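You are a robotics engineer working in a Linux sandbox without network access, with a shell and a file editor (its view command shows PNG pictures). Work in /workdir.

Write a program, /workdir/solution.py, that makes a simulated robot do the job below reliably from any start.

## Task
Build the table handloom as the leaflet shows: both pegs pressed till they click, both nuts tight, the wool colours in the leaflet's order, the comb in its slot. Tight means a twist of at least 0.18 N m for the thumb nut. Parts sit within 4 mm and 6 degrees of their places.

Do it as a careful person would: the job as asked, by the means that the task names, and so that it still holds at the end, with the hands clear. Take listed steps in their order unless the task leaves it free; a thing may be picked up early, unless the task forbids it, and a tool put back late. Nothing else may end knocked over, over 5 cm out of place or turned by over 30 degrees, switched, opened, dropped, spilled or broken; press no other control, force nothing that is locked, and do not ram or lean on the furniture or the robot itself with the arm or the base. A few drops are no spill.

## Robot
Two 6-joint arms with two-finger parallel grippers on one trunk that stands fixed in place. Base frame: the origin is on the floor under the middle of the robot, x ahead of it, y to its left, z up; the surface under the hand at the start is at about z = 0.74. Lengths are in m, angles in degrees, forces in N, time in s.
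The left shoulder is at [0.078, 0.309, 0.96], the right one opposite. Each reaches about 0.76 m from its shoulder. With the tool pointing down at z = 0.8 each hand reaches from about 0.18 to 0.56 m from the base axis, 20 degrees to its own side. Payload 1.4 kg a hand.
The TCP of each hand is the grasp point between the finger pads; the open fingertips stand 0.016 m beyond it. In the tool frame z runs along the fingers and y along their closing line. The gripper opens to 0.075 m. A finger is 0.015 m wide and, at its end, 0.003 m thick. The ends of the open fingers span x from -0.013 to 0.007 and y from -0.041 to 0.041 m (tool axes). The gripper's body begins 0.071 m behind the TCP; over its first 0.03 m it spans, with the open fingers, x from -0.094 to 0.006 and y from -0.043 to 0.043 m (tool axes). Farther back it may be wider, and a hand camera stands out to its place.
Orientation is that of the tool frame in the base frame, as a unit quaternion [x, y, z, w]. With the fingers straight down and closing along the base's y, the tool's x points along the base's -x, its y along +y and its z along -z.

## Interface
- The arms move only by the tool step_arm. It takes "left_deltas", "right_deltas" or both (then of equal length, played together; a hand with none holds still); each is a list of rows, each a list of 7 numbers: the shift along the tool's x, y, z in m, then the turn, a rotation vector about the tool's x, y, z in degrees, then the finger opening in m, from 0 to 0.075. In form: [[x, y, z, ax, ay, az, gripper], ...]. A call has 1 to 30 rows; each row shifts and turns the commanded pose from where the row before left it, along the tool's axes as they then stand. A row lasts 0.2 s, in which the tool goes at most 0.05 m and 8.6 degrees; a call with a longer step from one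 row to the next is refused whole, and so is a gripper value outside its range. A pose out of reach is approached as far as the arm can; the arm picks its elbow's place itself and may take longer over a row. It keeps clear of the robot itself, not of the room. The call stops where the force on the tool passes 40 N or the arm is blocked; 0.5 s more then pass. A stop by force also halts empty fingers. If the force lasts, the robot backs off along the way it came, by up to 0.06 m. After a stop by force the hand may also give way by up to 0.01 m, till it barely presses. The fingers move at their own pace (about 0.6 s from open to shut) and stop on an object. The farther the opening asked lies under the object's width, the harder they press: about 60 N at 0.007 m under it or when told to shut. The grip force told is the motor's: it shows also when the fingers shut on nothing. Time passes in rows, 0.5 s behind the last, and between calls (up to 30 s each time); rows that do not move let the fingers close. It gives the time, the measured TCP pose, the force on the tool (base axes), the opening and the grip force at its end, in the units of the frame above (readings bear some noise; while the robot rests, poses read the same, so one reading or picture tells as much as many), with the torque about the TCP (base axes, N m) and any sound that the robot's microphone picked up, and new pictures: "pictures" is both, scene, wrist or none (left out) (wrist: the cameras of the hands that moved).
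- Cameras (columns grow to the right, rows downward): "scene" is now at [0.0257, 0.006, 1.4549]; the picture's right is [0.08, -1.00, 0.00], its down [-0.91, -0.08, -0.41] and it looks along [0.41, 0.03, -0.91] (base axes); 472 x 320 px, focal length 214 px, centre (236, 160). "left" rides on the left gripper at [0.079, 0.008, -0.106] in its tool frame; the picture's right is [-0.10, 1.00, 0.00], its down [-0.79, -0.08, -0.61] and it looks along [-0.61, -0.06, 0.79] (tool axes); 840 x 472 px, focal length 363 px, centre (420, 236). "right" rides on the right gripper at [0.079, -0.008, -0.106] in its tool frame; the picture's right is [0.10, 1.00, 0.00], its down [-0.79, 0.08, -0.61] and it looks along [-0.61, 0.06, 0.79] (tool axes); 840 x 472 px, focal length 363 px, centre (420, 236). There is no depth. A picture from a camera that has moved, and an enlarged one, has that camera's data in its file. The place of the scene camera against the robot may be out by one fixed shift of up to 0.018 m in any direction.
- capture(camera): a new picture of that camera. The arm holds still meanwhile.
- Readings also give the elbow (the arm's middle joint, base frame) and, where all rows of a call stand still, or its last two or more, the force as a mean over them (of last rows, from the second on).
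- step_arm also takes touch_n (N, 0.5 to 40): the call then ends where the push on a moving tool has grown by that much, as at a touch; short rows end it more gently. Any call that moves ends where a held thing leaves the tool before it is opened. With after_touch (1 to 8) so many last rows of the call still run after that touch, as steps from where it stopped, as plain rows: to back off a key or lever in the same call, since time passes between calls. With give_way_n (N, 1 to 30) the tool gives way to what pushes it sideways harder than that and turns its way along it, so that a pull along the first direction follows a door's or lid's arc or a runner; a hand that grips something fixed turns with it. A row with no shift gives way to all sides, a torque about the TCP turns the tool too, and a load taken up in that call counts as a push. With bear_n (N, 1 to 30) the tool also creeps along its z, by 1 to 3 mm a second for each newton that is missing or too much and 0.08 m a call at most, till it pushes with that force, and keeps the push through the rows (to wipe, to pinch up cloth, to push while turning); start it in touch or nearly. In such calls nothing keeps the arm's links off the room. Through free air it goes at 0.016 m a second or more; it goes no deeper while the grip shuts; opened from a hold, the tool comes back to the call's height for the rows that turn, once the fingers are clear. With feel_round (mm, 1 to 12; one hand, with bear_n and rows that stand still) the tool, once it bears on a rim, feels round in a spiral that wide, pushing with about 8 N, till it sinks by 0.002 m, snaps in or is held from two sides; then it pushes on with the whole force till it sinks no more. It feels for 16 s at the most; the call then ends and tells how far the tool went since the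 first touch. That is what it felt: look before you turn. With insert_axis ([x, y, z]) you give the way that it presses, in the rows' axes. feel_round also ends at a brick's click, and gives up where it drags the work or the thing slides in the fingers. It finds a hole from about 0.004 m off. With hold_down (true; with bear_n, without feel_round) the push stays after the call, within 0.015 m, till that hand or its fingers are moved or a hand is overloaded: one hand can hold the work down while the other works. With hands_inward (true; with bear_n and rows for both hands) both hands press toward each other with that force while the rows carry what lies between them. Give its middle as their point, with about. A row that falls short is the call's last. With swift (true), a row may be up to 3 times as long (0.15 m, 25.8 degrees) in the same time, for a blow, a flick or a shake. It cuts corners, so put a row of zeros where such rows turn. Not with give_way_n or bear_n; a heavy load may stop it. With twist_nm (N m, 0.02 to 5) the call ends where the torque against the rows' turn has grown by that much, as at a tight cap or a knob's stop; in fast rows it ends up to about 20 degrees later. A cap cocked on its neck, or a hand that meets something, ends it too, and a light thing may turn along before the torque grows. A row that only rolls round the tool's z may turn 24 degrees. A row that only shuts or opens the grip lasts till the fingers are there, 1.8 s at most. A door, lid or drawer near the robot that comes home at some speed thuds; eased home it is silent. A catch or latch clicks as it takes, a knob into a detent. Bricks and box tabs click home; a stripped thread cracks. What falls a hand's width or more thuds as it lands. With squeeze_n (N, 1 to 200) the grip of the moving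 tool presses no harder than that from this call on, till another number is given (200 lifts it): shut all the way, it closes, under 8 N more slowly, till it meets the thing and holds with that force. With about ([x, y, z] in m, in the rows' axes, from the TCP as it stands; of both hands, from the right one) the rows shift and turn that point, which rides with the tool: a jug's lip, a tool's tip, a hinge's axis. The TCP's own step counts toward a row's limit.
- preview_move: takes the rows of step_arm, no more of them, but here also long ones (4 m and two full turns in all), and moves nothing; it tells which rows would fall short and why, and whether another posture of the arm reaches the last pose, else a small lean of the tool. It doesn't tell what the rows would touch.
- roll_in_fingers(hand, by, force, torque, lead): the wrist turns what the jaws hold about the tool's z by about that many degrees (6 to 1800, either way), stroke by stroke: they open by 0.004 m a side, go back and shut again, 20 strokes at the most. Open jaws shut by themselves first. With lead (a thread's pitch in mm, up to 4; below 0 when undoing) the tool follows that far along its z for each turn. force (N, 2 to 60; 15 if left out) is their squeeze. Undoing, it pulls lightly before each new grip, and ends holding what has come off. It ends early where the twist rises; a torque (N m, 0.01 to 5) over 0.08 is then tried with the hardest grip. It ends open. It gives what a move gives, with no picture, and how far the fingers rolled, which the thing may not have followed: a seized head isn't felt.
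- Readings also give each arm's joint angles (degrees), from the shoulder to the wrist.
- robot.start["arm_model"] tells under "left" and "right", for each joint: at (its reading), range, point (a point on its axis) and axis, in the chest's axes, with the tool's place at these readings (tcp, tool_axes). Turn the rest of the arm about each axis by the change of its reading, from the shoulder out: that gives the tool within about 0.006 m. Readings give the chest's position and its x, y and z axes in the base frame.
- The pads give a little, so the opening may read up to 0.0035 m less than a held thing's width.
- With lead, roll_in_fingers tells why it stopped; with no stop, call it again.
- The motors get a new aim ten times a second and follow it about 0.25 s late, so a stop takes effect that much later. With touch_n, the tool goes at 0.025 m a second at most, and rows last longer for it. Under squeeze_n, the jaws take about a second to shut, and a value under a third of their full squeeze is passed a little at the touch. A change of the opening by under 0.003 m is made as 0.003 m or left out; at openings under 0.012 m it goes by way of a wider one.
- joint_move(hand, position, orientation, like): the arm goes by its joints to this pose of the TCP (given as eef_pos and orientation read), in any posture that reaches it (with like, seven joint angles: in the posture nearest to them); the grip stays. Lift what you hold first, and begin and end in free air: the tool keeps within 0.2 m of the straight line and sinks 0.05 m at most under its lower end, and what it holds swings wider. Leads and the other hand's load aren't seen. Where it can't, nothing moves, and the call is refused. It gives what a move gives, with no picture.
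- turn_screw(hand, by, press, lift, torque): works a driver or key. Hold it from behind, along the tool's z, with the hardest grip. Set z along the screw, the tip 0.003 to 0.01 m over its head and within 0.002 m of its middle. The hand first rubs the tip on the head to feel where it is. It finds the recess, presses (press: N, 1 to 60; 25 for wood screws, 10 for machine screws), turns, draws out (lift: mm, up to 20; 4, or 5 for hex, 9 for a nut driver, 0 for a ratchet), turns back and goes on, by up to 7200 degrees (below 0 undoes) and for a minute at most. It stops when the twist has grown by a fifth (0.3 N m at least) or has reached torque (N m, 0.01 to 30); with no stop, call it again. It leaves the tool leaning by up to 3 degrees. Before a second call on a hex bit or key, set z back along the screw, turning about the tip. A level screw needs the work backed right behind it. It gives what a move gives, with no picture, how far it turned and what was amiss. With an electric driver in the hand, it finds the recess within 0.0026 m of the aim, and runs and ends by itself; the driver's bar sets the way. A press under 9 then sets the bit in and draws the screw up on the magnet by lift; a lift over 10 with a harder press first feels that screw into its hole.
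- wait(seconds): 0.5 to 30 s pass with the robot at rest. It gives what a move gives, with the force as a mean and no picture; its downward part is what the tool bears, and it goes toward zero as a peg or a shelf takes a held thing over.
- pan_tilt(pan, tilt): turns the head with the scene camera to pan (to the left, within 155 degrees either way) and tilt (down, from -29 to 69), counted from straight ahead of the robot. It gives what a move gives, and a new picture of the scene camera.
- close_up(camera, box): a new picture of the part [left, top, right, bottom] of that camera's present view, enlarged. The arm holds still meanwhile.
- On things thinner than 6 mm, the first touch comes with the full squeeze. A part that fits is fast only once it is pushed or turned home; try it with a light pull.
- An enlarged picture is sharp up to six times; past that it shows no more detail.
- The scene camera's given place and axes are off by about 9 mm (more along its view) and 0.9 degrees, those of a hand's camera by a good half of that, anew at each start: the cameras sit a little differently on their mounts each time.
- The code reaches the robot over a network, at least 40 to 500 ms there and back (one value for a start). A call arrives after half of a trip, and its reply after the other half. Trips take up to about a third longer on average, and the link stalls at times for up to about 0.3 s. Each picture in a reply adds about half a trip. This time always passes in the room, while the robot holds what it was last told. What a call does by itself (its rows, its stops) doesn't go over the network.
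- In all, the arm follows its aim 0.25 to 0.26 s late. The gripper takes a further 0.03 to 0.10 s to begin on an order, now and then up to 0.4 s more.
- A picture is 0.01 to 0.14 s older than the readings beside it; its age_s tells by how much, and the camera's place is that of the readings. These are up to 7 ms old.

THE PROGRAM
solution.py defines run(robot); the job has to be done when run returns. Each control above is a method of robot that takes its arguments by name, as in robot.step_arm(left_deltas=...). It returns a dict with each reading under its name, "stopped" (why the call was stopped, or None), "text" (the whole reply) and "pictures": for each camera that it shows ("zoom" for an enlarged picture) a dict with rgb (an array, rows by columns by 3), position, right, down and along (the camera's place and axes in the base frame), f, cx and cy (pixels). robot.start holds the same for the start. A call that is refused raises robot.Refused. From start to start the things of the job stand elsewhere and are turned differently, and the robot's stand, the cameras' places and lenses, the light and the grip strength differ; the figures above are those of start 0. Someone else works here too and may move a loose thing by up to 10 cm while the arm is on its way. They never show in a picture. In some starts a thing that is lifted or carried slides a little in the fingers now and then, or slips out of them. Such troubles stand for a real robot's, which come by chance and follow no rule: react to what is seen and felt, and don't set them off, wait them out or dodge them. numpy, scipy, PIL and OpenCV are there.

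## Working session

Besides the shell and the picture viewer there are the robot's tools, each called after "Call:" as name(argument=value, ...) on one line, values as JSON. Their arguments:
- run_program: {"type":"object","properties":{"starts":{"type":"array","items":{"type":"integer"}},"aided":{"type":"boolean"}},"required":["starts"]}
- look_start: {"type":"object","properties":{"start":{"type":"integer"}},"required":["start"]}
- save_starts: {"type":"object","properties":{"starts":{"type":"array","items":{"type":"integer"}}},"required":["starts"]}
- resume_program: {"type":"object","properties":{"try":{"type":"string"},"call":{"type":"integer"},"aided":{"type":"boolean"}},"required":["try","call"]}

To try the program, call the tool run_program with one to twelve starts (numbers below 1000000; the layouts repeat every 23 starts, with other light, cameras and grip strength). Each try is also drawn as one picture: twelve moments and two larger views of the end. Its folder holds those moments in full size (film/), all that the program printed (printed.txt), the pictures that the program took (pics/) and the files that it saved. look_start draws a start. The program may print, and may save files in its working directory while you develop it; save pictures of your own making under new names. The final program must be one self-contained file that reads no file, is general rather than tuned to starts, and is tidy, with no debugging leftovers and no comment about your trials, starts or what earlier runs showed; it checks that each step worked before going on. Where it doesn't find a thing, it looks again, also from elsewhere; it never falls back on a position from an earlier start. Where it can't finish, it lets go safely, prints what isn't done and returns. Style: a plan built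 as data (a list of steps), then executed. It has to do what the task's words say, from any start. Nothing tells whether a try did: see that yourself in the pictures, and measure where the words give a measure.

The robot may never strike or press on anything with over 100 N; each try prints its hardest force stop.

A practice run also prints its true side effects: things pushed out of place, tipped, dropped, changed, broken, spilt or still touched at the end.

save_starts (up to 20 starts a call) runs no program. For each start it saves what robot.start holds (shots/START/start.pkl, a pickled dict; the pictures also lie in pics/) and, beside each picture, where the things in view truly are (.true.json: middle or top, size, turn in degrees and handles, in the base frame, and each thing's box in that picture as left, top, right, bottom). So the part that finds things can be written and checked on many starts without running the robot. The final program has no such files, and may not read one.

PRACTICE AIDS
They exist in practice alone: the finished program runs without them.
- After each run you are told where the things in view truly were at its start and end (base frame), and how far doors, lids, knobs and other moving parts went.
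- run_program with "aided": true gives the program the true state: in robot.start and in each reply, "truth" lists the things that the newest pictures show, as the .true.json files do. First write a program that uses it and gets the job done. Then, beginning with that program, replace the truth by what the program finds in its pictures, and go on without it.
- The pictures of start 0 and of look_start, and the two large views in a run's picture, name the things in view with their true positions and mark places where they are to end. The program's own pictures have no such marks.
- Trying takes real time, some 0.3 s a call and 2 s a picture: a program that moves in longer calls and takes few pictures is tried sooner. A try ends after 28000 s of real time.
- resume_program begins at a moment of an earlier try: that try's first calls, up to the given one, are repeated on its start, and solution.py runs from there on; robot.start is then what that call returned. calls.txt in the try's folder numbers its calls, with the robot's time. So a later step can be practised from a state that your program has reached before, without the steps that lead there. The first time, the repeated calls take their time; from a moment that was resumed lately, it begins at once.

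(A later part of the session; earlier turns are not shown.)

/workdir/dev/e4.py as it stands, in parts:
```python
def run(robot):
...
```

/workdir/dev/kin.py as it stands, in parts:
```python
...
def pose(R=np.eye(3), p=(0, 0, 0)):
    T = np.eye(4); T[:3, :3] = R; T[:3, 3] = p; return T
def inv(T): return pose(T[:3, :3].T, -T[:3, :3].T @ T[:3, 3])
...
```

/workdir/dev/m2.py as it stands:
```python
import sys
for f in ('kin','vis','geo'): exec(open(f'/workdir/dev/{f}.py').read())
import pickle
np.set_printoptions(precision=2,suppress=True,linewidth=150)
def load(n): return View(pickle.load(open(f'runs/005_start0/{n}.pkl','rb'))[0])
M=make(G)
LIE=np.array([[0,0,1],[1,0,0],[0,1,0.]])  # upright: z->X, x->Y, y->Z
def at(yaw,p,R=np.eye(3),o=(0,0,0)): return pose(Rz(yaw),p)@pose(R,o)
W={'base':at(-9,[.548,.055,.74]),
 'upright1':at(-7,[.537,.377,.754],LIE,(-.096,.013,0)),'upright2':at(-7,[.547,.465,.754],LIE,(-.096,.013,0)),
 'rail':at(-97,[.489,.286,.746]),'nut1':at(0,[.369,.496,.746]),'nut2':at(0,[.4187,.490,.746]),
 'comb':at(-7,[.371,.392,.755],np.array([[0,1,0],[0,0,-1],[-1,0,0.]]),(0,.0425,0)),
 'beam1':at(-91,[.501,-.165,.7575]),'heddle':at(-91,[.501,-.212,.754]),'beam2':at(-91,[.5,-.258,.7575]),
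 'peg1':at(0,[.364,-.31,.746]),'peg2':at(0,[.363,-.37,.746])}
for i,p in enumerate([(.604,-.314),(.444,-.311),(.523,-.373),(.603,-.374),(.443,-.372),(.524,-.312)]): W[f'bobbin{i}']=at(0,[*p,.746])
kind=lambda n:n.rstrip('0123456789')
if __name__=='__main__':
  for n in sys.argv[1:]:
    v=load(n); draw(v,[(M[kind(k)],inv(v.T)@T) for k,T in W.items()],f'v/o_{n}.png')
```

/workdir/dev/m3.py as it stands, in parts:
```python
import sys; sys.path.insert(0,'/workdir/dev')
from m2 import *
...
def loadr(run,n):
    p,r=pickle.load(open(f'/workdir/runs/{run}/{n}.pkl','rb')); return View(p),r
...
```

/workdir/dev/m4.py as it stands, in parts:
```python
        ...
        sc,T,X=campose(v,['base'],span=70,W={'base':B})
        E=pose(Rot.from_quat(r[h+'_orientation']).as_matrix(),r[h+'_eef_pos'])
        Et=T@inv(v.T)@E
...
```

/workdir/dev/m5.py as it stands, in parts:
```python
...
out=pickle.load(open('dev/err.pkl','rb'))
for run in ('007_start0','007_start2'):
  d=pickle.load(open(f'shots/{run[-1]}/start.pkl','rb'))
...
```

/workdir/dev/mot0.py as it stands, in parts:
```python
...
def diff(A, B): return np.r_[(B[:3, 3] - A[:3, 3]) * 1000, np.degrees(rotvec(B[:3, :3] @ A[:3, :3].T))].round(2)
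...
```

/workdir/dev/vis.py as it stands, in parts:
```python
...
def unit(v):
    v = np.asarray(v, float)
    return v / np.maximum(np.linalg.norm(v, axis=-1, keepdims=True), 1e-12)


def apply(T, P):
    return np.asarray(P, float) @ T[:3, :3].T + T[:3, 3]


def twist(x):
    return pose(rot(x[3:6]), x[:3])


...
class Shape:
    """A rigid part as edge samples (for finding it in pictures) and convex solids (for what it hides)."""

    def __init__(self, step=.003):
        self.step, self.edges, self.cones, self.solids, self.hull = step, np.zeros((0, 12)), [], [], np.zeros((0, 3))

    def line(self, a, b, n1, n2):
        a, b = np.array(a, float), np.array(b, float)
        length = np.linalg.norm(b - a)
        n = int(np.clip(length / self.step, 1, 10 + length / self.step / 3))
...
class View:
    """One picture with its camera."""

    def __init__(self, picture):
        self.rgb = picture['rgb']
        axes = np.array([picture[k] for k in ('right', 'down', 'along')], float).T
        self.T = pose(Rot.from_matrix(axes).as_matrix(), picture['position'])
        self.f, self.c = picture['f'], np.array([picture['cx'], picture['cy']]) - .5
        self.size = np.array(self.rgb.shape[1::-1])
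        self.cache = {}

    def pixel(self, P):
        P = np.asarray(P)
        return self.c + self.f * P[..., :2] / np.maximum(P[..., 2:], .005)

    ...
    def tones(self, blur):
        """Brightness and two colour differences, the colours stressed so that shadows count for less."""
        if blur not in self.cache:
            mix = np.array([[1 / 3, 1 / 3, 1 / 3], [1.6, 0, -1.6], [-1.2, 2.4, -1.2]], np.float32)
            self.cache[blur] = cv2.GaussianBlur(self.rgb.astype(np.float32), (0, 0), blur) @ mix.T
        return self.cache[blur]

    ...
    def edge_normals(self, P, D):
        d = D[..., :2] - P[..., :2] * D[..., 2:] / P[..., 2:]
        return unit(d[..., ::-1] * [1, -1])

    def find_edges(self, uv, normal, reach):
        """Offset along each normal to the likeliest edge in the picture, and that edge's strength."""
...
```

View /workdir/v/a.png

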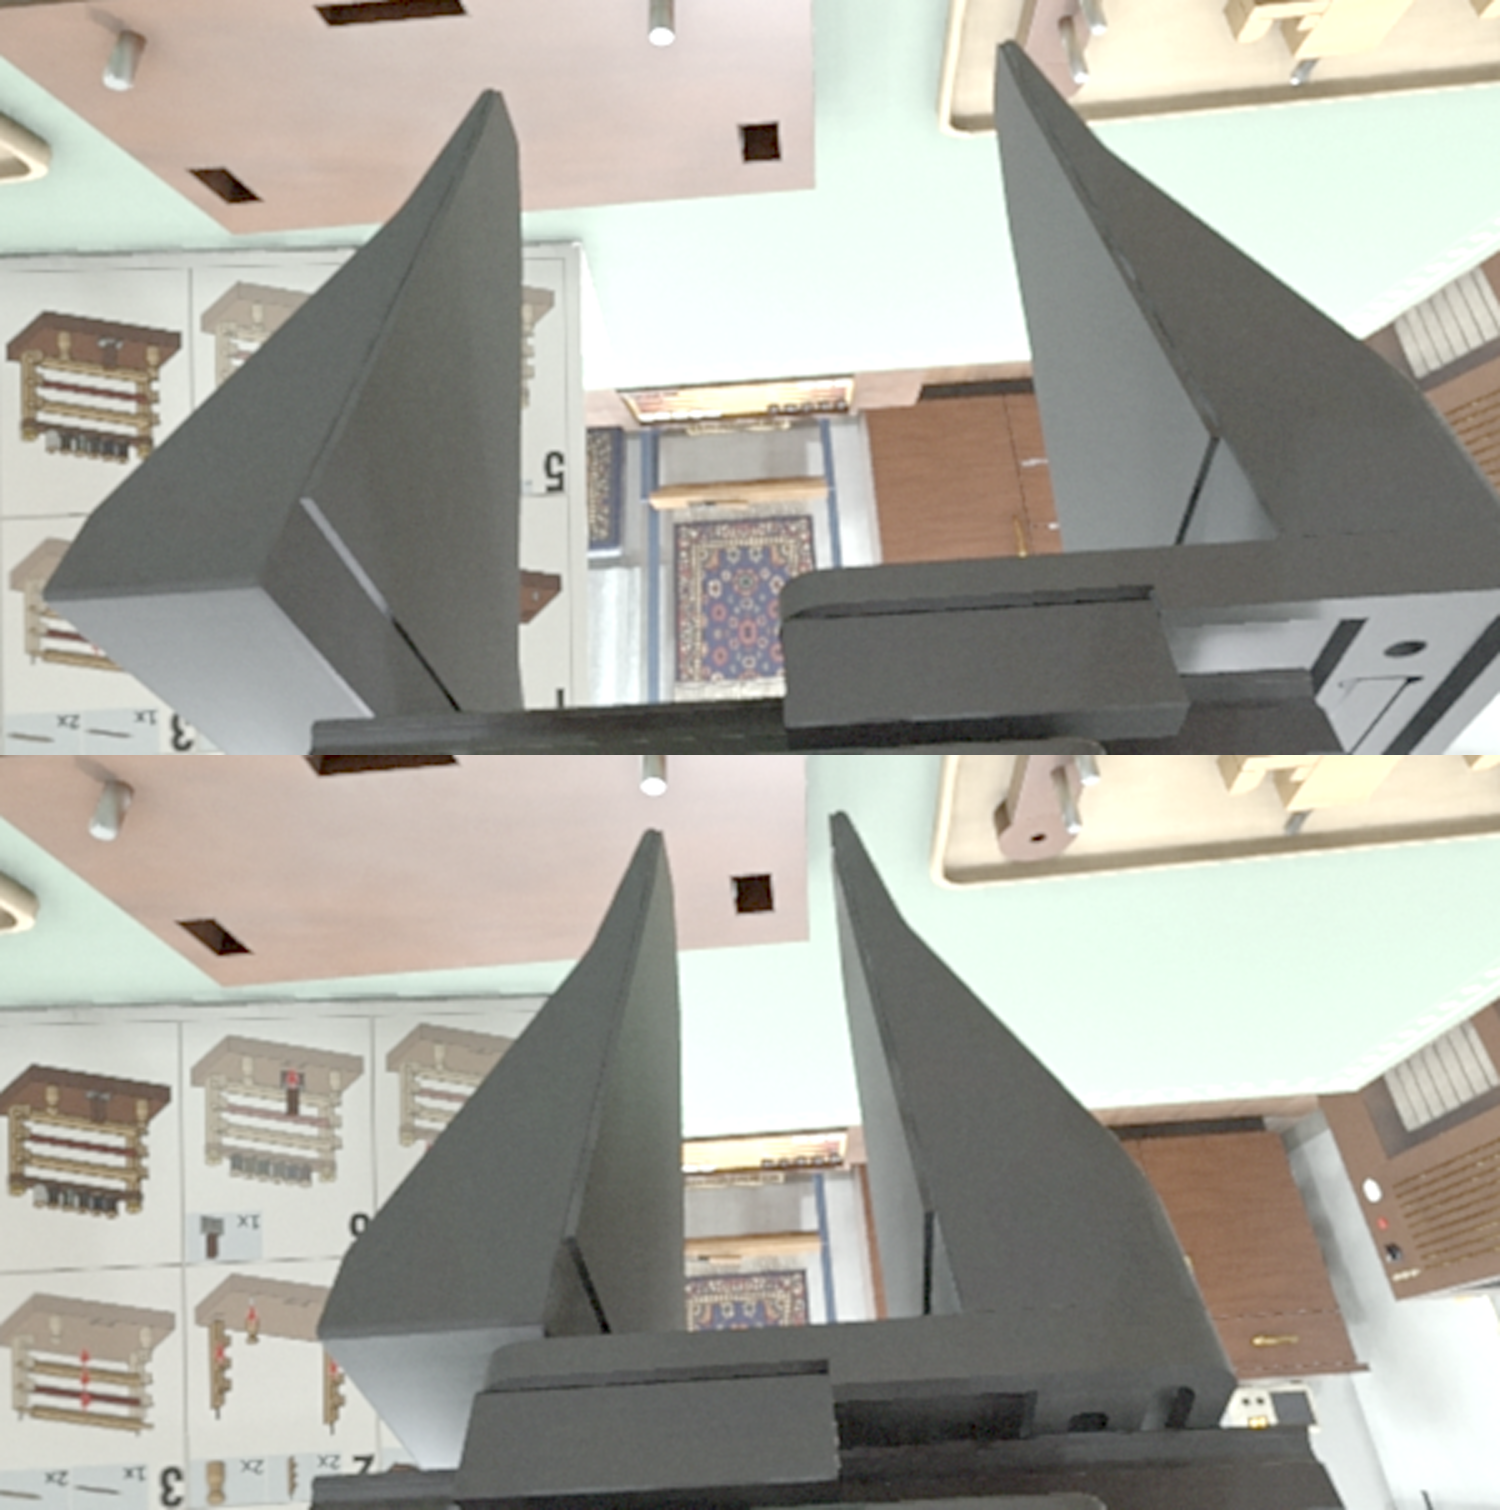

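```bash
cd /workdir; cat > dev/m8.py <<'EOF'
import sys; sys.path.insert(0,'/workdir/dev')
from m3 import *
from scipy.optimize import least_squares
def E(r,h): return pose(Rot.from_quat(r[h+'_orientation']).as_matrix(),r[h+'_eef_pos'])
data=[] # (cam id, view, cam in tool, width)
for s in range(12):
    d=pickle.load(open(f'shots/{s}/start.pkl','rb'))
    for h in ('left','right'):
        v=View(d['pictures'][h]); data.append(((s,h),v,inv(E(d,h))@v.T,d[h+'_gripper_width']))
nom={h:[x[2] for x in data if x[0][1]==h] for h in ('left','right')}
for h in nom: 
    nom[h]=pose(Rot.from_matrix([T[:3,:3] for T in nom[h]]).mean().as_matrix(),np.mean([T[:3,3] for T in nom[h]],0)); print(h,nom[h][:3]*1000, np.std([x[2][:3,3] for x in data if x[0][1]==h],0)*1000)
for s in (0,2):
    for h in ('left','right'):
        for g in (75,50,25,0):
            v,r=loadr(f'007_start{s}',f'{h[0]}f{g}'); data.append(((s,h),v,None,r[h+'_gripper_width']))
v,r=loadr('007_start2','lf75'); v2,r2=loadr('007_start2','lf25')
def tri(a,b,k):
    a=np.array(a)/2.5+[120,170]; b=np.array(b)/2.5+[120,170]
    f=lambda X:np.r_[v.pixel(apply(inv(nom['left']),X+[0,k*r['left_gripper_width']/2,0]))-a,v.pixel(apply(inv(nom['left']),X+[0,k*r2['left_gripper_width']/2,0]))-b]
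    return least_squares(f,np.zeros(3)).x
pts=[tri(*x,-1) for x in [((487,92),(648,76)),((398,212),(595,190)),((87,522),(348,497)),((500,92),(661,76)),((518,145),(668,130)),((519,560),(683,535))]]
print(np.array(pts)*1000)
print(np.array([tri(*x,1) for x in [((1013,42),(844,59)),((1112,152),(905,165)),((1380,355),(1115,380))]])*1000)
V=np.array(pts)*[1,-1,1]; V[3:,1]=0
segs=[(0,1),(1,2),(3,4),(4,5),(0,3)]
ids=sorted({x[0] for x in data}); X={i:np.zeros(6) for i in ids}
sig=np.array([.003]*3+[.005]*3); V0=V.copy()
for reach in (25,20,14,10,6,4,3,2,2):
    N=18+6*len(ids); H=np.zeros((N,N)); b=np.zeros(N); ok=[]
    pv=np.full(18,.004); pv[[10,13,16]]=.0004
    H[:18,:18]+=np.diag(1/pv**2); b[:18]-=(V-V0).ravel()/pv**2
    for n,i in enumerate(ids): c=18+6*n; H[c:c+6,c:c+6]+=np.diag(1/sig**2); b[c:c+6]-=X[i]/sig**2
    for i,v,_,w in data:
        T=twist(X[i])@inv(nom[i[1]])
        for k in (-1,1):
            for a,e in segs:
                if w<.01 and a>=3: continue
                t=(np.linspace(.08,.92,14 if (a,e)!=(3,4) else 5) if (a,e)!=(0,3) else np.array([.35,.65]))[:,None]
                P=(V[a]*(1-t)+V[e]*t+[0,w/2,0])*[1,k,1]; D=np.tile(unit((V[e]-V[a])*[1,k,1]),(len(t),1))
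                C=apply(T,P); nn=v.edge_normals(C,D@T[:3,:3].T); d,s=v.find_edges(v.pixel(C),nn,reach)
                grad=v.f/C[:,2:]*np.c_[nn,-(nn*C[:,:2]).sum(1)/C[:,2]]; gt=(grad@T[:3,:3])*[1,k,1]
                A=np.zeros((len(t),N)); A[:,3*a:3*a+3]=gt*(1-t); A[:,3*e:3*e+3]=gt*t
                c=18+6*ids.index(i); A[:,c:c+6]=np.c_[grad,np.cross(C,grad)]
                ww=s/(s+.05)/(1+(d/(.5*reach))**2)**2/(.5+.15*reach)**2*.5
                H+=A.T@(A*ww[:,None]); b+=A.T@(ww*d); ok.append(np.abs(d)<1)
    dx=np.linalg.solve(H,b); V=V+dx[:18].reshape(6,3)
    for n,i in enumerate(ids): X[i]=X[i]+dx[18+6*n:24+6*n]
    print(reach,np.concatenate(ok).mean().round(2),end='; ')
print(); print(V*1000)
Xs=np.array([X[i] for i in ids]); print(Xs.mean(0)*1000,Xs.std(0)*1000)
for i in ids[:6]: print(i,X[i]*1000)
EOF
python3 dev/m8.py
```

```text
left [[ -97.6  -786.92 -609.29   80.05]
 [ 995.23  -77.38  -59.49    8.02]
 [  -0.33 -612.19  790.71 -106.15]] [1.08 1.22 0.27]
right [[  97.92 -787.18 -608.9    79.35]
 [ 995.19   77.34   60.07   -7.91]
 [  -0.2  -611.86  790.97 -106.64]] [0.32 0.41 0.17]
[[  8.05  -1.71  10.62]
 [ 11.04  -5.06 -20.15]
 [  9.17 -22.85 -59.71]
 [  7.79   0.23  10.72]
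 [ -4.64  -0.83  14.  ]
 [-45.4   -1.39 -34.03]]
[[  8.5    2.71  10.79]
 [  9.85   7.88 -18.03]
 [  6.4   24.04 -48.83]]
25 0.11; 20 0.24; 14 0.43; 10 0.64; 6 0.76; 4 0.82; 3 0.84; 2 0.84; 2 0.84; 
[[  7.63   1.94  13.05]
 [  7.74   6.6  -13.9 ]
 [  8.47  24.6  -59.02]
 [  5.51   0.03  15.38]
 [ -7.83  -0.17  13.09]
 [-43.68   1.1  -32.25]]
[ 0.01 -0.08  0.37 -0.08  0.17 -2.12] [2.55 3.3  5.15 2.96 3.37 4.69]
(0, 'left') [-0.49  5.5  12.05  0.27 -0.02 -1.85]
(0, 'right') [-1.27  2.14 -1.55  0.27  1.68  0.19]
(1, 'left') [-3.36 -1.97  5.87 -3.66 -4.15 -7.  ]
(1, 'right') [-3.67 -3.36 -0.58  3.49 -5.69 -6.04]
(2, 'left') [  0.68   0.83  -4.25   2.87  -2.93 -10.7 ]
(2, 'right') [-4.36 -1.41 -2.22 -6.33 10.64 -6.68]
```

```bash
cd /workdir; mkdir -p src; cat > src/10_math.py <<'EOF'
"""Builds the table handloom.

The arms read their own pose only roughly, so every part is found, measured in the fingers and
steered home by fitting its edges to pictures. The work is a list of steps (PLAN) that run() carries out.
"""
import itertools

import cv2
import numpy as np
from scipy.spatial import ConvexHull
from scipy.spatial.transform import Rotation

TABLE = .74          # height of the table top; all poses are told in a frame that has it level there
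TRAY = .006          # height of a tray's floor over the table
UP = np.array([0., 0., 1.])


class Trouble(Exception):
    """A step did not come out as it should."""


class Slipped(Trouble):
    """The part has left the fingers."""


# ---------------------------------------------------------------- poses

def unit(v):
    v = np.asarray(v, float)
    return v / np.maximum(np.linalg.norm(v, axis=-1, keepdims=True), 1e-12)


def skew(v):
    return np.array([[0, -v[2], v[1]], [v[2], 0, -v[0]], [-v[1], v[0], 0]])


def rot(v):
    return cv2.Rodrigues(np.array(v, float))[0]


def rotvec(R):
    return Rotation.from_matrix(R).as_rotvec()


def pose(R=np.eye(3), p=(0, 0, 0)):
    T = np.eye(4)
    T[:3, :3], T[:3, 3] = R, p
    return T


def shift(x=0., y=0., z=0.):
    return pose(p=(x, y, z))


def turn(axis, degrees):
    return pose(rot(np.eye(3)['xyz'.index(axis)] * np.radians(degrees)))


def inv(T):
    return pose(T[:3, :3].T, -T[:3, :3].T @ T[:3, 3])


def apply(T, P):
    return np.asarray(P, float) @ T[:3, :3].T + T[:3, 3]


def nudge(T, e, pivot=None):
    """T shifted by e[:3] and turned by e[3:] about the pivot (its own origin if none), in the outer axes."""
    R, pivot = rot(e[3:]), T[:3, 3] if pivot is None else pivot
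    return pose(R @ T[:3, :3], pivot + R @ (T[:3, 3] - pivot) + e[:3])


def gap(A, B):
    """The nudge that takes pose A to pose B."""
    return np.r_[B[:3, 3] - A[:3, 3], rotvec(B[:3, :3] @ A[:3, :3].T)]


def norm(v):
    return float(np.linalg.norm(v))


def angle(a, b):
    return float(np.degrees(np.arccos(np.clip(unit(a) @ unit(b), -1, 1))))


def between(A, B, step, degrees):
    """Poses on the straight way from A (left out) to B."""
    e = gap(A, B)
    n = int(max(1, np.ceil(norm(e[:3]) / step), np.ceil(np.degrees(norm(e[3:])) / degrees)))
    return [nudge(A, e * (i + 1) / n) for i in range(n)]


def hand_pose(yaw, pitch, p):
    """Fingers pointing down at p, then pitched forward and yawed."""
    return shift(*p) @ turn('z', yaw) @ turn('y', 180 - pitch)


EOF
cat > src/20_shapes.py <<'EOF'
# ---------------------------------------------------------------- shapes

def corners(x, y, z):
    return list(itertools.product(x, y, z))


class Shape:
    """A rigid thing as edge samples (to find it in pictures) and convex solids (for what it hides or hits)."""

    def __init__(self, step=.003):
        self.step, self.cones, self.solids = step, [], []
        self.edges, self.skin = np.zeros((0, 12)), np.zeros((0, 3))

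    def line(self, a, b, n1, n2):
        """An edge from a to b between faces with these normals."""
        a, b = np.array(a, float), np.array(b, float)
        steps = norm(b - a) / self.step
        n = int(np.clip(steps, 1, 10 + steps / 3))
        P = a + (b - a) * ((np.arange(n) + .5) / n)[:, None]
        self.edges = np.vstack([self.edges, np.c_[P, np.tile(np.r_[unit(b - a), n1, n2], (n, 1))]])
        return self

    def solid(self, points, edges=True):
        points = np.array(points, float)
        hull = ConvexHull(points)
        planes, skin = hull.equations, [self.skin, points[hull.vertices]]
        self.solids.append(np.unique(planes.round(6), axis=0))
        for i, triangle in enumerate(hull.simplices):
            for k, j in enumerate(hull.neighbors[i]):
                if j > i and planes[i, :3] @ planes[j, :3] < .99:
                    a, b = points[np.delete(triangle, k)]
                    skin.append(np.linspace(a, b, int(norm(b - a) / .012) + 2)[1:-1])
                    if edges:
                        self.line(a, b, planes[i, :3], planes[j, :3])
        self.skin = np.vstack(skin)
        self.middle = (self.skin.min(0) + self.skin.max(0)) / 2
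        self.radius = np.linalg.norm(self.skin - self.middle, axis=1).max()
        counts = [len(s) for s in self.solids]
        self.planes, self.first = np.vstack(self.solids), np.cumsum([0] + counts[:-1])
        return self

    def box(self, x, y, z, edges=True):
        return self.solid(corners(x, y, z), edges)

    def ring(self, T, r, z, side, face):
        n = int(np.clip(9 * r / self.step, 12, 40))
        a = (np.arange(n) + .5) * 2 * np.pi / n
        out, R = np.c_[np.cos(a), np.sin(a), 0 * a], T[:3, :3].T
        normals = [(out * m[0] + UP * m[1]) @ R for m in (side, face)]
        self.edges = np.vstack([self.edges, np.c_[apply(T, out * r + UP * z), np.cross(UP, out) @ R, *normals]])

    def lathe(self, profile, T=np.eye(4), bore=0.):
        """A turned body; the profile lists (radius, height) from the foot up."""
        profile = np.array(profile, float)
        normals = [(0, -1)] + [(b, -a) for a, b in unit(np.diff(profile, axis=0))] + [(0, 1)]
        for i, (r, z) in enumerate(profile):
            if np.dot(normals[i], normals[i + 1]) < .6:
                self.ring(T, r, z, normals[i], normals[i + 1])
            if i and z > profile[i - 1, 1] + 1e-5:
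                self.cones.append((T, *profile[i - 1], r, z))
                around = np.arange(10) * np.pi / 5
                rims = [(q * np.cos(b), q * np.sin(b), h) for q, h in profile[i - 1:i + 1] for b in around]
                self.solid(apply(T, rims), False)
        if bore:
            self.ring(T, bore, profile[-1, 1], (0, 1), (0, 1))
        return self

    def pocket(self, x, y, z):
        c = [(x[0], y[0], z), (x[1], y[0], z), (x[1], y[1], z), (x[0], y[1], z)]
        for i in range(4):
            self.line(c[i - 1], c[i], UP, UP)
        return self

    def distance(self, P):
        """How far the points are outside the shape, at least."""
        heights = P @ self.planes[:, :3].T + self.planes[:, 3]
        return np.maximum.reduceat(heights, self.first, axis=1).min(1)

    def hides(self, P, eye, margin):
        """Which of the points the shape, grown by the margin, hides from the eye."""
        hidden = np.zeros(len(P), bool)
        near = np.linalg.norm(np.cross(unit(eye - P), self.middle - P), axis=1) < self.radius + 2 * abs(margin)
        if near.any():
            P = P[near]
            rate = (eye - P) @ self.planes[:, :3].T
            t = (margin - P @ self.planes[:, :3].T - self.planes[:, 3]) / np.where(rate == 0, 1e-12, rate)
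            enter = np.maximum.reduceat(np.where(rate < 0, t, 0), self.first, axis=1)
            leave = np.minimum.reduceat(np.where(rate >= 0, t, 1), self.first, axis=1)
            hidden[near] = (np.maximum(enter, 0) < np.minimum(leave, 1)).any(1)
        return hidden

    def outline(self, eye):
        """Points, directions and weights of the edges that an eye at this place sees."""
        E = self.edges
        sight = unit(eye - E[:, :3])
        a, b = (sight * E[:, 6:9]).sum(1), (sight * E[:, 9:12]).sum(1)
        keep = np.maximum(a, b) > .1
        P, D, W = [E[keep, :3]], [E[keep, 3:6]], [np.where(np.minimum(a, b) < 0, 1, .7)[keep]]
        for T, r0, z0, r1, z1 in self.cones:
            e = apply(inv(T), eye)
            c = (r0 + (r1 - r0) / (z1 - z0) * (e[2] - z0)) / max(np.hypot(e[0], e[1]), 1e-9)
            if abs(c) < .98:
                n = int(np.clip((z1 - z0) / self.step * 1.3, 1, 12))
                for side in np.arctan2(e[1], e[0]) + np.arccos(c) * np.array([-1, 1]):
                    p0, p1 = apply(T, [(r * np.cos(side), r * np.sin(side), z) for r, z in ((r0, z0), (r1, z1))])
                    P.append(p0 + (p1 - p0) * ((np.arange(n) + .5) / n)[:, None])
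                    D.append(np.tile(unit(p1 - p0), (n, 1)))
                    W.append(np.ones(n))
        P, D, W = np.vstack(P), np.vstack(D), np.concatenate(W)
        seen = ~self.hides(P, eye, -.0003) if self.solids else np.ones(len(P), bool)
        return P[seen], D[seen], W[seen]


def clearance(a, A, b, B):
    """About how far shape a at pose A is from shape b at pose B (below zero: they overlap)."""
    T = inv(B) @ A
    apart = norm(apply(T, a.middle) - b.middle) - a.radius - b.radius
    if apart > .03:
        return apart
    least = .03
    for one, other, U in ((a, b, T), (b, a, inv(T))):
        P = apply(U, one.skin)
        P = P[np.linalg.norm(P - other.middle, axis=1) < other.radius + .03]
        if len(P):
            least = min(least, other.distance(P).min())
    return least


# The loom's frame: origin under the middle of the base, x to the back, y to the left, z up.
DECK = .036                      # top of the base
FOOT = .006                      # floor of the mortises
POST = .1652                     # an upright's length without its stud
POST_X, POST_Y = .035, .11       # the mortises' middles
PEG_X, PEG_Y = -.060, .085       # the pins for the pegs
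SLOT_X = -.062                   # the comb's slot
SEATS = .0487 + .044 * np.arange(3)   # floors of an upright's hooks, over its foot
SEAT_X = -.027                   # middle of a hook, from the middle of the upright
RAIL = .014                      # the rail's thickness
PIN_Y = .027 * (2.5 - np.arange(6))   # the bobbins' pins, from left to right


def base_shape():
    s = Shape(.004).box((-.078, .078), (-.132, .132), (0, DECK))
    s.step = .002
    for k in (-1, 1):
        s.pocket(POST_X + np.array([-.0155, .0155]), k * POST_Y + np.array([-.0084, .0084]), DECK)
        s.lathe([(.0039, DECK), (.0039, .052), (.0031, .054)], shift(PEG_X, k * PEG_Y))
    return s.pocket(SLOT_X + np.array([-.0056, .0056]), (-.0232, .0232), DECK)


def upright_shape():
    y = (-.008, .008)
    s = Shape().solid(corners((-.015, .015), y, (.004, POST)) + corners((-.0135, .0135), (-.0065, .0065), (0,)))
    for z in SEATS:
        s.box((-.042, -.015), y, (z - .0073, z)).box((-.021, -.015), y, (z, z + .009))
        s.solid(corners((-.042, -.033), y, (z, z + .010)) + corners((-.042, -.0365), y, (z + .0135,)))
    return s.lathe([(.003, POST), (.003, .191)])


def rail_shape():
    s = Shape().box((-.0117, .0117), (-.099, .099), (0, RAIL))
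    for k in (-1, 1):
        s.lathe([(.016, 0), (.016, RAIL)], shift(y=k * POST_Y), .0033)
    for y in PIN_Y:
        s.lathe([(.0029, RAIL), (.0029, .0385), (.002, .04)], shift(y=y))
    return s


def rod_shape(r):
    a, reach = (np.arange(8) + .5) * np.pi / 4, r / np.cos(np.pi / 8)
    s = Shape().solid([(reach * np.cos(b), y, reach * np.sin(b)) for b in a for y in (-.1, .1)])
    for k in (-1, 1):
        s.lathe([(.005, .1), (.005, .1248)], turn('x', 90 * k))
    return s


def comb_shape():
    s = Shape(.002).box((-.0036, .0036), (-.0206, .0206), (0, .026)).box((-.0047, .0047), (-.022, .022), (.026, .036))
    return s.box((-.0086, .0086), (-.0086, .0086), (.036, .085))


SHAPES = {
    'base': base_shape(),
    'upright': upright_shape(),
    'rail': rail_shape(),
    'beam': rod_shape(.0115),
    'heddle': rod_shape(.008),
    'comb': comb_shape(),
    'nut': Shape(.002).lathe([(.008, 0), (.008, .0058), (.0146, .0058), (.0146, .018)], bore=.00325),
    'peg': Shape(.002).lathe([(.011, 0), (.011, .02), (.007, .028), (.007, .036), (.011, .042), (.011, .046), (.006, .0485)]),
    'bobbin': Shape(.002).lathe([(.0114, 0), (.0114, .0032), (.0109, .0032), (.0109, .0328), (.0114, .0328), (.0114, .036)],
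                                bore=.0034),
}


def finger_outline(width):
    """The edges of the fingers as the hand's own camera sees them, in the tool's frame."""
    s = Shape(.002)
    eye = unit((.079, 0, -.106))
    for k in (-1, 1):
        V = np.array([(7.6, 1.9, 13), (7.7, 6.6, -13.9), (8.5, 24.6, -59), (5.5, 0, 15.4), (-7.8, -.2, 13.1), (-43.7, 1.1, -32.3)])
        V = (V / 1000 + (0, width / 2, 0)) * (1, k, 1)
        for a, b in ((0, 1), (1, 2), (3, 4), (4, 5), (0, 3)):
            s.line(V[a], V[b], eye, -eye)
    return s


def gripper_shape(width, camera):
    """The fingers and the gripper's body in the tool's frame; with the camera, also all that lies behind them."""
    s = Shape()
    sections = [((-.008, .007), .0025, .0155), ((-.030, .008), .007, -.014), ((-.070, .0085), .025, -.059), ((-.094, .0085), .029, -.071)]
    for k in (-1, 1):
        rims = [corners(x, (k * width / 2, k * (width / 2 + thick)), (z,)) for x, thick, z in sections]
        for a, b in zip(rims, rims[1:]):
            s.solid(a + b, False)
    s.box((-.094, .0085), (-.045, .045), (-.101, -.061), False)
    if camera:
        s.box((-.082, -.006), (-.038, .038), (-.21, -.101), False)
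        s.box((-.01, .08), (-.012, .012), (-.135, -.108), False).box((.064, .108), (-.024, .024), (-.138, -.092), False)
    return s


EOF
cat > src/30_vision.py <<'EOF'
# ---------------------------------------------------------------- pictures

class View:
    """One picture with its camera."""

    def __init__(self, picture):
        self.rgb = picture['rgb']
        axes = np.array([picture[k] for k in ('right', 'down', 'along')], float).T
        self.T = pose(Rotation.from_matrix(axes).as_matrix(), picture['position'])
        self.f, self.c = picture['f'], np.array([picture['cx'], picture['cy']]) - .5
        self.size = np.array(self.rgb.shape[1::-1])
        self.cache = {}

    def pixel(self, P):
        """Where points in the camera's frame show."""
        P = np.asarray(P)
        return self.c + self.f * P[..., :2] / np.maximum(P[..., 2:], .005)

    def inside(self, uv, border=3):
        return ((uv > border) & (uv < self.size - 1 - border)).all(-1)

    def tones(self, blur):
        """Brightness and two colour differences, the colours stressed so that shadows count for less."""
        if blur not in self.cache:
            mix = np.array([[1 / 3, 1 / 3, 1 / 3], [1.6, 0, -1.6], [-1.2, 2.4, -1.2]], np.float32)
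            self.cache[blur] = cv2.transform(cv2.GaussianBlur(self.rgb.astype(np.float32), (0, 0), blur), mix)
        return self.cache[blur]

    def slopes(self, blur):
        """Each pixel's edge as a vector with twice the edge's angle and a length of up to one."""
        if ('slopes', blur) not in self.cache:
            tones = self.tones(blur)
            light = cv2.GaussianBlur(tones[..., 0], (0, 0), 2 * blur) + 14
            gx, gy = (cv2.Sobel(tones, cv2.CV_32F, *d, ksize=3, scale=1 / 8) for d in ((1, 0), (0, 1)))
            xx, yy, xy = (np.einsum('ijk,ijk->ij', a, b) for a, b in ((gx, gx), (gy, gy), (gx, gy)))
            slope = np.sqrt(xx + yy + 1e-9)
            weight = 1 / (slope + light * np.float32(.05 / blur)) / slope
            self.cache['slopes', blur] = np.dstack([(xx - yy) * weight, 2 * xy * weight])
        return self.cache['slopes', blur]

    @staticmethod
    def sample(image, uv):
        flat = uv.reshape(-1, uv.shape[-2], 2).astype(np.float32)
        out = [cv2.remap(image, flat[i:i + 30000], None, cv2.INTER_LINEAR, borderMode=cv2.BORDER_REPLICATE)
               for i in range(0, len(flat), 30000)]
        return np.concatenate(out).reshape(*uv.shape[:-1], -1)

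    def edge_scores(self, uv, normal, blur):
        """How well points lie on edges of the picture that have their normals: from -1 to 1."""
        m, nx, ny = self.sample(self.slopes(blur), uv), normal[..., 0], normal[..., 1]
        return (m[..., 0] * (nx * nx - ny * ny) + m[..., 1] * 2 * nx * ny) * self.inside(uv)

    def find_edges(self, uv, normal, reach):
        """The way along each normal to the likeliest edge in the picture, and that edge's strength."""
        step = max(.5, reach / 12)
        s = np.arange(-int(reach / step) - 2, int(reach / step) + 3) * step
        along = normal[:, ::-1] * [1, -1]
        line = uv[:, None] + s[None, :, None] * normal[:, None]
        image = self.tones(.8 if reach < 9 else 1.5)
        profile = sum(self.sample(image, line + k * along[:, None]) for k in (-2, -1, 0, 1, 2)) / 5
        g = np.linalg.norm(profile[:, 2:] - profile[:, :-2], axis=2) / (2 * step) / (profile[..., :1].mean(1) + 14)
        s, mid, before, after = s[2:-2], g[:, 1:-1], g[:, :-2], g[:, 2:]
        merit = (mid >= before) * (mid > after) * mid / (mid + .06) * np.exp(-1.2 * (s / reach) ** 2)
        i, k = np.arange(len(uv)), merit.argmax(1)
        m, a, b = mid[i, k], before[i, k], after[i, k]
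        offset = s[k] + step * np.clip(.5 * (b - a) / np.maximum(2 * m - a - b, 1e-9), -.5, .5)
        return offset, np.where(merit[i, k] > 0, m, 0)


def image_normals(P, D):
    """Normals, in the picture, of edges through P along D (camera frame)."""
    d = D[..., :2] - P[..., :2] * D[..., 2:] / np.maximum(P[..., 2:], .005)
    return unit(d[..., ::-1] * [1, -1])


class Fit:
    """Finds the unknowns x, in units of their prior spread, at which shapes' edges meet the pictures' edges.

    sights lists (view, shape, group); the shapes of a group are expected to be off by about the same way.
    place(x) gives each sight's pose in its camera's frame.
    blockers(x) gives, for each sight, a list of (shape, pose in the camera's frame, margin) that may hide it.
    """

    def __init__(self, sights, place, size, blockers=None):
        self.sights, self.place, self.size, self.blockers = sights, place, size, blockers

    def edges(self, x, border=3):
        """For each sight, the edge points that should show."""
        out = []
        blockers = self.blockers(x) if self.blockers else [[]] * len(self.sights)
        for (view, shape, _), T, others in zip(self.sights, self.place(x), blockers):
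            P, D, W = shape.outline(inv(T)[:3, 3])
            C = apply(T, P)
            keep = view.inside(view.pixel(C), border) & (C[:, 2] > .02)
            for other, U, margin in others:
                if keep.any():
                    V = inv(U)
                    keep[keep] = ~other.hides(apply(V, C[keep]), V[:3, 3], margin)
            out.append((P[keep], D[keep], W[keep]))
        return out

    def project(self, x, edges):
        """For each sight: pixels, normals and how the pixels move with x."""
        poses = np.array(self.place(x))
        change = np.array([np.array(self.place(x + 1e-3 * e)) - poses for e in np.eye(self.size)])[:, :, :3] * 1e3
        out = []
        for i, ((view, _, _), T, (P, D, _)) in enumerate(zip(self.sights, poses, edges)):
            C = apply(T, P)
            C[:, 2] = np.maximum(C[:, 2], .005)
            dC = (change[:, i] @ np.c_[P, np.ones(len(P))].T).T
            J = view.f / C[:, 2, None, None] * (dC[:, :2] - (C[:, :2] / C[:, 2:])[..., None] * dC[:, 2:])
            out.append((view.pixel(C), image_normals(C, D @ T[:3, :3].T), J))
        return out

    def step(self, x, A, weight, d, scales, noise):
        dx = np.zeros(self.size)
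        for scale in scales:
            k = weight / (1 + ((d - A @ dx) / scale) ** 2) ** 2 / noise ** 2
            H = A.T @ (A * k[:, None]) + np.eye(self.size)
            dx = np.linalg.solve(H, A.T @ (k * d) - x)
        return x + dx, np.linalg.inv(H)

    def starts(self, count):
        """Places to begin from: group by group, the picture is searched for the shift that suits its edges best."""
        zero = np.zeros(self.size)
        found = self.project(zero, self.edges(zero, -15))
        groups = {}
        for (view, _, group), entry in zip(self.sights, found):
            groups.setdefault((group, view), []).append(entry)
        groups = [(view, *(np.concatenate(a) for a in zip(*entries))) for (_, view), entries in groups.items()]
        beams = [(0., zero, np.eye(self.size))]
        for view, uv, normal, J in groups:
            if len(uv) < 12:
                continue
            every = len(uv) // 200 + 1
            uv, normal, J = uv[::every], normal[::every], J[::every]
            grown = []
            for merit, x, cov in beams:
                M = J.mean(0)
                spread = M @ cov @ M.T + 4 * np.eye(2)
                span = min(3.5 * np.sqrt(np.linalg.eigvalsh(spread)[1]), 160)
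                blur = 1.5 if span < 25 else 2.5 if span < 70 else 4.
                ticks = np.arange(-int(span / blur), int(span / blur) + 1) * blur
                grid = np.stack(np.meshgrid(ticks, ticks), -1)
                score = view.edge_scores(uv + J @ x + grid[:, :, None], normal, blur).mean(-1)
                score = score - .012 * np.einsum('...i,ij,...j', grid, np.linalg.inv(spread), grid)
                score = score.astype(np.float32)
                peaks = np.argwhere(score >= cv2.dilate(score, np.ones((3, 3))))
                gain = cov @ M.T @ np.linalg.inv(spread)
                for i, j in sorted(peaks, key=lambda p: -score[tuple(p)])[:count]:
                    grown.append((merit + score[i, j] * min(1, len(uv) / 60), x + gain @ grid[i, j], cov - gain @ M @ cov))
            beams = sorted(grown, key=lambda b: -b[0])[:count]
        return [x for _, x, _ in beams]

    def refine(self, x, reaches=(12, 8, 5, 3, 2, 2)):
        """Returns x, its covariance and, for each sight, the number of edge points and the share that matched."""
        for turn_, reach in enumerate(reaches):
            if turn_ % 2 == 0:
                edges = self.edges(x)
            rows, weights, offsets, quality = [np.zeros((0, self.size))], [[]], [[]], []
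            for (view, _, _), (_, _, W), (uv, normal, J) in zip(self.sights, edges, self.project(x, edges)):
                if len(uv) < 3:
                    quality.append((0, 0.))
                    continue
                d, strength = view.find_edges(uv, normal, reach)
                rows.append(np.einsum('pi,pik->pk', normal, J))
                weights.append(W * strength / (strength + .03) * (strength > .008) * min(1, 60 / len(uv)))
                offsets.append(d)
                quality.append((len(uv), float(np.mean((np.abs(d) < 1.2) & (strength > .015)))))
            x, cov = self.step(x, np.vstack(rows), np.concatenate(weights), np.concatenate(offsets),
                               np.array([1, .6, .4, .3]) * reach, .5 + .15 * reach)
        return x, cov, quality

    def solve(self, count=3, enough=.8):
        best = None
        for start in self.starts(count):
            x, cov, quality = self.refine(start)
            weights = np.array([min(n, 80) for n, _ in quality]) + 1e-9
            merit = weights @ [share for _, share in quality] / weights.sum() - .001 * x @ x
            if best is None or merit > best[0]:
                best = merit, x, cov, quality
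            if merit > enough:
                break
        return best[1:]


EOF
cat > src/40_arm.py <<'EOF'
# ---------------------------------------------------------------- arms

def spin(axis, a):
    """Rotation matrices about one axis for an array of angles."""
    return Rotation.from_rotvec(np.multiply.outer(a, np.eye(3)[axis])).as_matrix()


class Kinematics:
    """An arm's angles: swing, shoulder, elbow, wrist pitch, wrist yaw and roll."""

    AHEAD = np.array([[0, 0, 1], [0, 1, 0], [-1, 0, 0.]])   # the tool's axes with the hand level and pointing ahead

    def __init__(self, model, chest):
        point, axis = np.array(model['point']) + chest, np.array(model['axis'])
        tcp, tool = np.array(model['tcp']) + chest, np.array(model['tool_axes'])
        self.root = np.r_[point[0, :2], point[1, 2]]
        self.lead = norm(point[1] - self.root)
        self.upper, self.fore = norm(point[3] - point[1]), norm(point[4] - point[3])
        self.crook = np.radians(model['at'][3] - angle(point[3] - point[1], point[4] - point[3]))
        self.neck = norm(np.cross(point[5] - point[4], axis[5]))
        self.wrist = np.array([(point[6] - tcp) @ tool[0], 0, (point[5] - tcp) @ tool[2]])
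        self.limits = np.radians(np.array(model['range'])[[0, 1, 3, 4, 5, 6]])
        self.limits[0] = np.sort(self.limits[0] * axis[0, 2])
        self.limits[4] -= np.pi / 2

    def angles(self, T):
        """The angles for a stack of poses; not a number where a pose is out of reach."""
        T = np.asarray(T)
        W = T[..., :3, :3] @ self.wrist + T[..., :3, 3] - self.root
        swing = np.arctan2(W[..., 1], W[..., 0])
        R = spin(2, -swing) @ T[..., :3, :3] @ self.AHEAD.T
        dip, yaw = np.arctan2(-R[..., 2, 0], R[..., 0, 0]), np.arcsin(np.clip(R[..., 1, 0], -1, 1))
        roll = np.arctan2(-R[..., 1, 2], R[..., 1, 1])
        out = np.hypot(W[..., 0], W[..., 1]) - self.lead - self.neck * np.cos(dip)
        high = W[..., 2] + self.neck * np.sin(dip)
        c = (out ** 2 + high ** 2 - self.upper ** 2 - self.fore ** 2) / (2 * self.upper * self.fore)
        bend = np.arccos(np.where(np.abs(c) < 1, c, np.nan))
        shoulder = np.arctan2(out, high) - np.arctan2(self.fore * np.sin(bend), self.upper + self.fore * c)
        elbow = bend + self.crook
        return np.stack([swing, shoulder, elbow, dip + np.pi / 2 - shoulder - elbow, yaw, roll], -1)

    def chain(self, q):
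        """The tool's pose, and a point on and the direction of each joint's axis."""
        S = rot(UP * q[0])
        ahead, side = S[:, 0], S[:, 1]
        lean = lambda a: ahead * np.sin(a) + UP * np.cos(a)
        dip = q[1] + q[2] + q[3] - np.pi / 2
        shoulder = self.root + self.lead * ahead
        elbow = shoulder + self.upper * lean(q[1])
        neck = elbow + self.fore * lean(q[1] + q[2] - self.crook)
        wrist = neck + self.neck * lean(dip + np.pi / 2)
        R = S @ rot((0, dip, 0)) @ rot((0, 0, q[4])) @ rot((q[5], 0, 0)) @ self.AHEAD
        points = np.array([self.root, shoulder, elbow, neck, wrist, wrist])
        return pose(R, wrist - R @ self.wrist), points, np.array([UP, side, side, side, lean(dip), R[:, 2]])

    def strain(self, T):
        """How awkward poses are: nought well inside the joints' ranges, endless outside them."""
        q = self.angles(T)
        room = np.degrees(np.minimum(q - self.limits[:, 0], self.limits[:, 1] - q))
        room[..., 2] = np.minimum(room[..., 2], np.degrees(q[..., 2] - self.crook) - 20)
        cost = (np.clip(1 - room / (30, 25, 35, 16, 35, 25), 0, None) ** 2).sum(-1)
        return np.where((room > 4).all(-1), cost, np.inf)


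class Arm:
    """One arm: its moves, and a running estimate of how far its hand truly is from its readings."""

    # spreads of the joints' offsets, of a shift and turn of the whole arm, and of the part that changes as it moves
    SPREAD = np.r_[np.radians([1, 1.2, 1.5, 2.5, 2.5, 2.5]), [.009] * 3, np.radians([1] * 3), [.0035] * 3, np.radians([.7] * 3)]
    LIMB = Shape().box((-.04, .04), (-.04, .04), (-.13, .13), False)

    def __init__(self, robot, side):
        self.robot, self.side, self.sign = robot, side, 1 if side == 'left' else -1
        self.kin = Kinematics(robot.start['arm_model'][side], np.array(robot.start['chest position']))
        self.bias, self.cov = np.zeros(18), np.diag(self.SPREAD ** 2)
        self.read, self.held, self.shapes = None, None, {}
        self.note(robot.start)
        self.opening = min(self.width, .075)
        self.lens = View(robot.start['pictures'][side])
        self.mount = inv(self.read) @ self.lens.T
        self.home = hand_pose(0, 0, (.27, self.sign * .45, .95))

    # What the arm knows of itself

    def note(self, reply):
        if self.side + '_eef_pos' not in reply:
            return
        read = pose(Rotation.from_quat(reply[self.side + '_orientation']).as_matrix(), reply[self.side + '_eef_pos'])
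        if self.read is not None:
            keep = self.kept(read)
            fade = np.r_[np.ones(12), np.full(6, keep)]
            self.bias = self.bias * fade
            self.cov = self.cov * np.outer(fade, fade) + np.diag((1 - fade ** 2) * self.SPREAD ** 2)
        self.read, self.width = read, reply[self.side + '_gripper_width']
        self.force = np.array(reply[self.side + '_ft_force'])

    def kept(self, read):
        e = gap(self.read, read)
        return np.exp(-norm(e[:3]) / .15 - norm(e[3:]) / 1.)

    def basis(self, read):
        """How the hand's error at these readings follows from the bias."""
        q = self.kin.angles(read)
        _, points, axes = self.kin.chain(np.nan_to_num(q, nan=.5))
        joints = np.vstack([np.cross(axes, read[:3, 3] - points).T, axes.T])
        whole = np.eye(6)
        whole[:3, 3:] = -skew(read[:3, 3] - (.45, 0, .85))
        return np.hstack([joints, whole, np.eye(6)])

    @property
    def tool(self):
        """Where the hand is believed to be."""
        return nudge(self.read, self.basis(self.read) @ self.bias)

    def reading_for(self, T):
        read = T
        for _ in range(2):
            read = nudge(T, -self.basis(read) @ (self.bias * np.r_[np.ones(12), np.full(6, self.kept(read))]))
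        return read

    def doubt(self):
        """A square root of the covariance of the hand's pose."""
        B = self.basis(self.read)
        return np.linalg.cholesky(B @ self.cov @ B.T + np.diag([.0012 ** 2] * 3 + [.003 ** 2] * 3))

    def learn(self, root, x, cov):
        """Takes in that the hand was seen off by root @ x, with that covariance of x."""
        B = self.basis(self.read)
        self.cov[12:, 12:] += np.diag([.0012 ** 2] * 3 + [.003 ** 2] * 3)
        prior = root @ root.T
        gain = self.cov @ B.T @ np.linalg.inv(prior)
        self.bias = self.bias + gain @ root @ x
        self.cov = self.cov - gain @ (prior - root @ cov @ root.T) @ gain.T

    def strain(self, T):
        """How awkward true poses of the hand are."""
        error = self.basis(self.read) @ (self.bias * np.r_[np.ones(12), np.zeros(6)])
        read = np.array(T)
        read[..., :3, :3] = rot(-error[3:]) @ read[..., :3, :3]
        read[..., :3, 3] -= error[:3]
        return self.kin.strain(read)

    def gripper(self, width=None, camera=True):
        key = round(self.width if width is None else width, 3), camera
        if key not in self.shapes:
            self.shapes[key] = gripper_shape(*key)
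        return self.shapes[key]

    def limbs(self, T):
        """Boxes round the upper arm, the forearm and the wrist."""
        q = self.kin.angles(T)
        if np.isnan(q).any():
            return []
        _, p, axes = self.kin.chain(q)
        out = []
        for a, b in ((p[1], p[2]), (p[2], p[3])):
            z = unit(b - a)
            out.append((self.LIMB, pose(np.c_[np.cross(axes[1], z), axes[1], z], (a + b) / 2)))
        return out + [(self.JOINT, pose(p=p[3])), (self.JOINT, pose(p=p[4]))]

    JOINT = Shape().box((-.04, .04), (-.04, .04), (-.04, .04), False)

    # Moves

    def rows(self, reads, step=.035, degrees=7.):
        out, last = [], self.read
        for target in reads:
            for T in between(last, target, step, degrees):
                D = inv(last) @ T
                out.append([*D[:3, 3], *np.degrees(rotvec(D[:3, :3])), self.opening])
                last = T
        return [[float(v) for v in row] for row in out]

    def send(self, rows, **options):
        for i in range(0, len(rows), 30):
            reply = self.robot.step_arm(**{self.side + '_deltas': rows[i:i + 30]}, **options)
            self.note(reply)
            if reply['stopped']:
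                break
        return reply

    def still(self, count=1):
        return [[0.] * 6 + [float(self.opening)]] * count

    def follow(self, poses, step=.035, degrees=7., **options):
        """Moves the hand through these true poses."""
        return self.send(self.rows([self.reading_for(T) for T in poses], step, degrees), **options)

    def settle(self, T, within=.0008, tries=4):
        """Brings the hand to T, making up for what it trails behind its command."""
        for _ in range(tries):
            e = gap(self.tool, T)
            if norm(e[:3]) < within and norm(e[3:]) < within * 10:
                break
            self.follow([T], .01, 3.)

    def grip(self, opening, **options):
        self.opening = opening
        return self.send(self.still(), **options)


EOF
cat > dev/lib.py <<'EOF'
import glob, pickle, sys, time, os
_src=''.join(open(f).read() for f in sorted(glob.glob('/workdir/src/*.py')))
exec(compile(_src,'/workdir/dev/_all.py','exec')); open('/workdir/dev/_all.py','w').write(_src)
np.set_printoptions(precision=2,suppress=True,linewidth=170)
class Fake:
    def __init__(s,n): s.start=pickle.load(open(f'/workdir/shots/{n}/start.pkl','rb'))
EOF
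python3 - <<'EOF'
exec(open('dev/lib.py').read())
r=Fake(3)
for h in ('left','right'):
    a=Arm(r,h); k=a.kin
    print(k.root,k.lead,k.upper,k.fore,np.degrees(k.crook),k.neck,k.wrist*1000,np.degrees(k.limits).tolist())
    q=k.angles(a.read); print(np.degrees(q),r.start[h+'_joint angles'],gap(k.chain(q)[0],a.read)*1000, k.strain(a.read),a.strain(a.home))
EOF
```

```text
[0.06 0.3  0.96] 0.01996922632452244 0.26405683100423666 0.252291101705946 13.7502044490804 0.07392664291549748 [ -43.97    0.   -166.32] [[-173.0, 148.0], [-88.0, 118.00000000000001], [2.0, 175.0], [-88.0, 88.0], [-88.0, 88.0], [-118.00000000000001, 118.00000000000001]]
[-33.72  20.25  82.92  77.12  -0.19 -33.49] [33.7, 20.2, 0.0, 82.9, 77.1, 89.8, 33.4] [-0.  0.  0.  0.  0. -0.] 0.10223995690092412 0.0
[ 0.06 -0.3   0.96] 0.020021238722916217 0.2639764762246817 0.2521210225268809 13.786072173983698 0.07408579086230242 [ -44.05    0.   -166.24] [[-148.0, 173.0], [-88.0, 118.00000000000001], [2.0, 175.0], [-88.0, 88.0], [-88.0, 88.0], [-118.00000000000001, 118.00000000000001]]
[-43.41   4.13 102.67  72.65  -0.75 -43.18] [-43.3, 4.1, 0.0, 102.7, 72.6, 90.7, -43.2] [ 0.  0.  0.  0.  0. -0.] 0.0016464716843206165 0.0
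```

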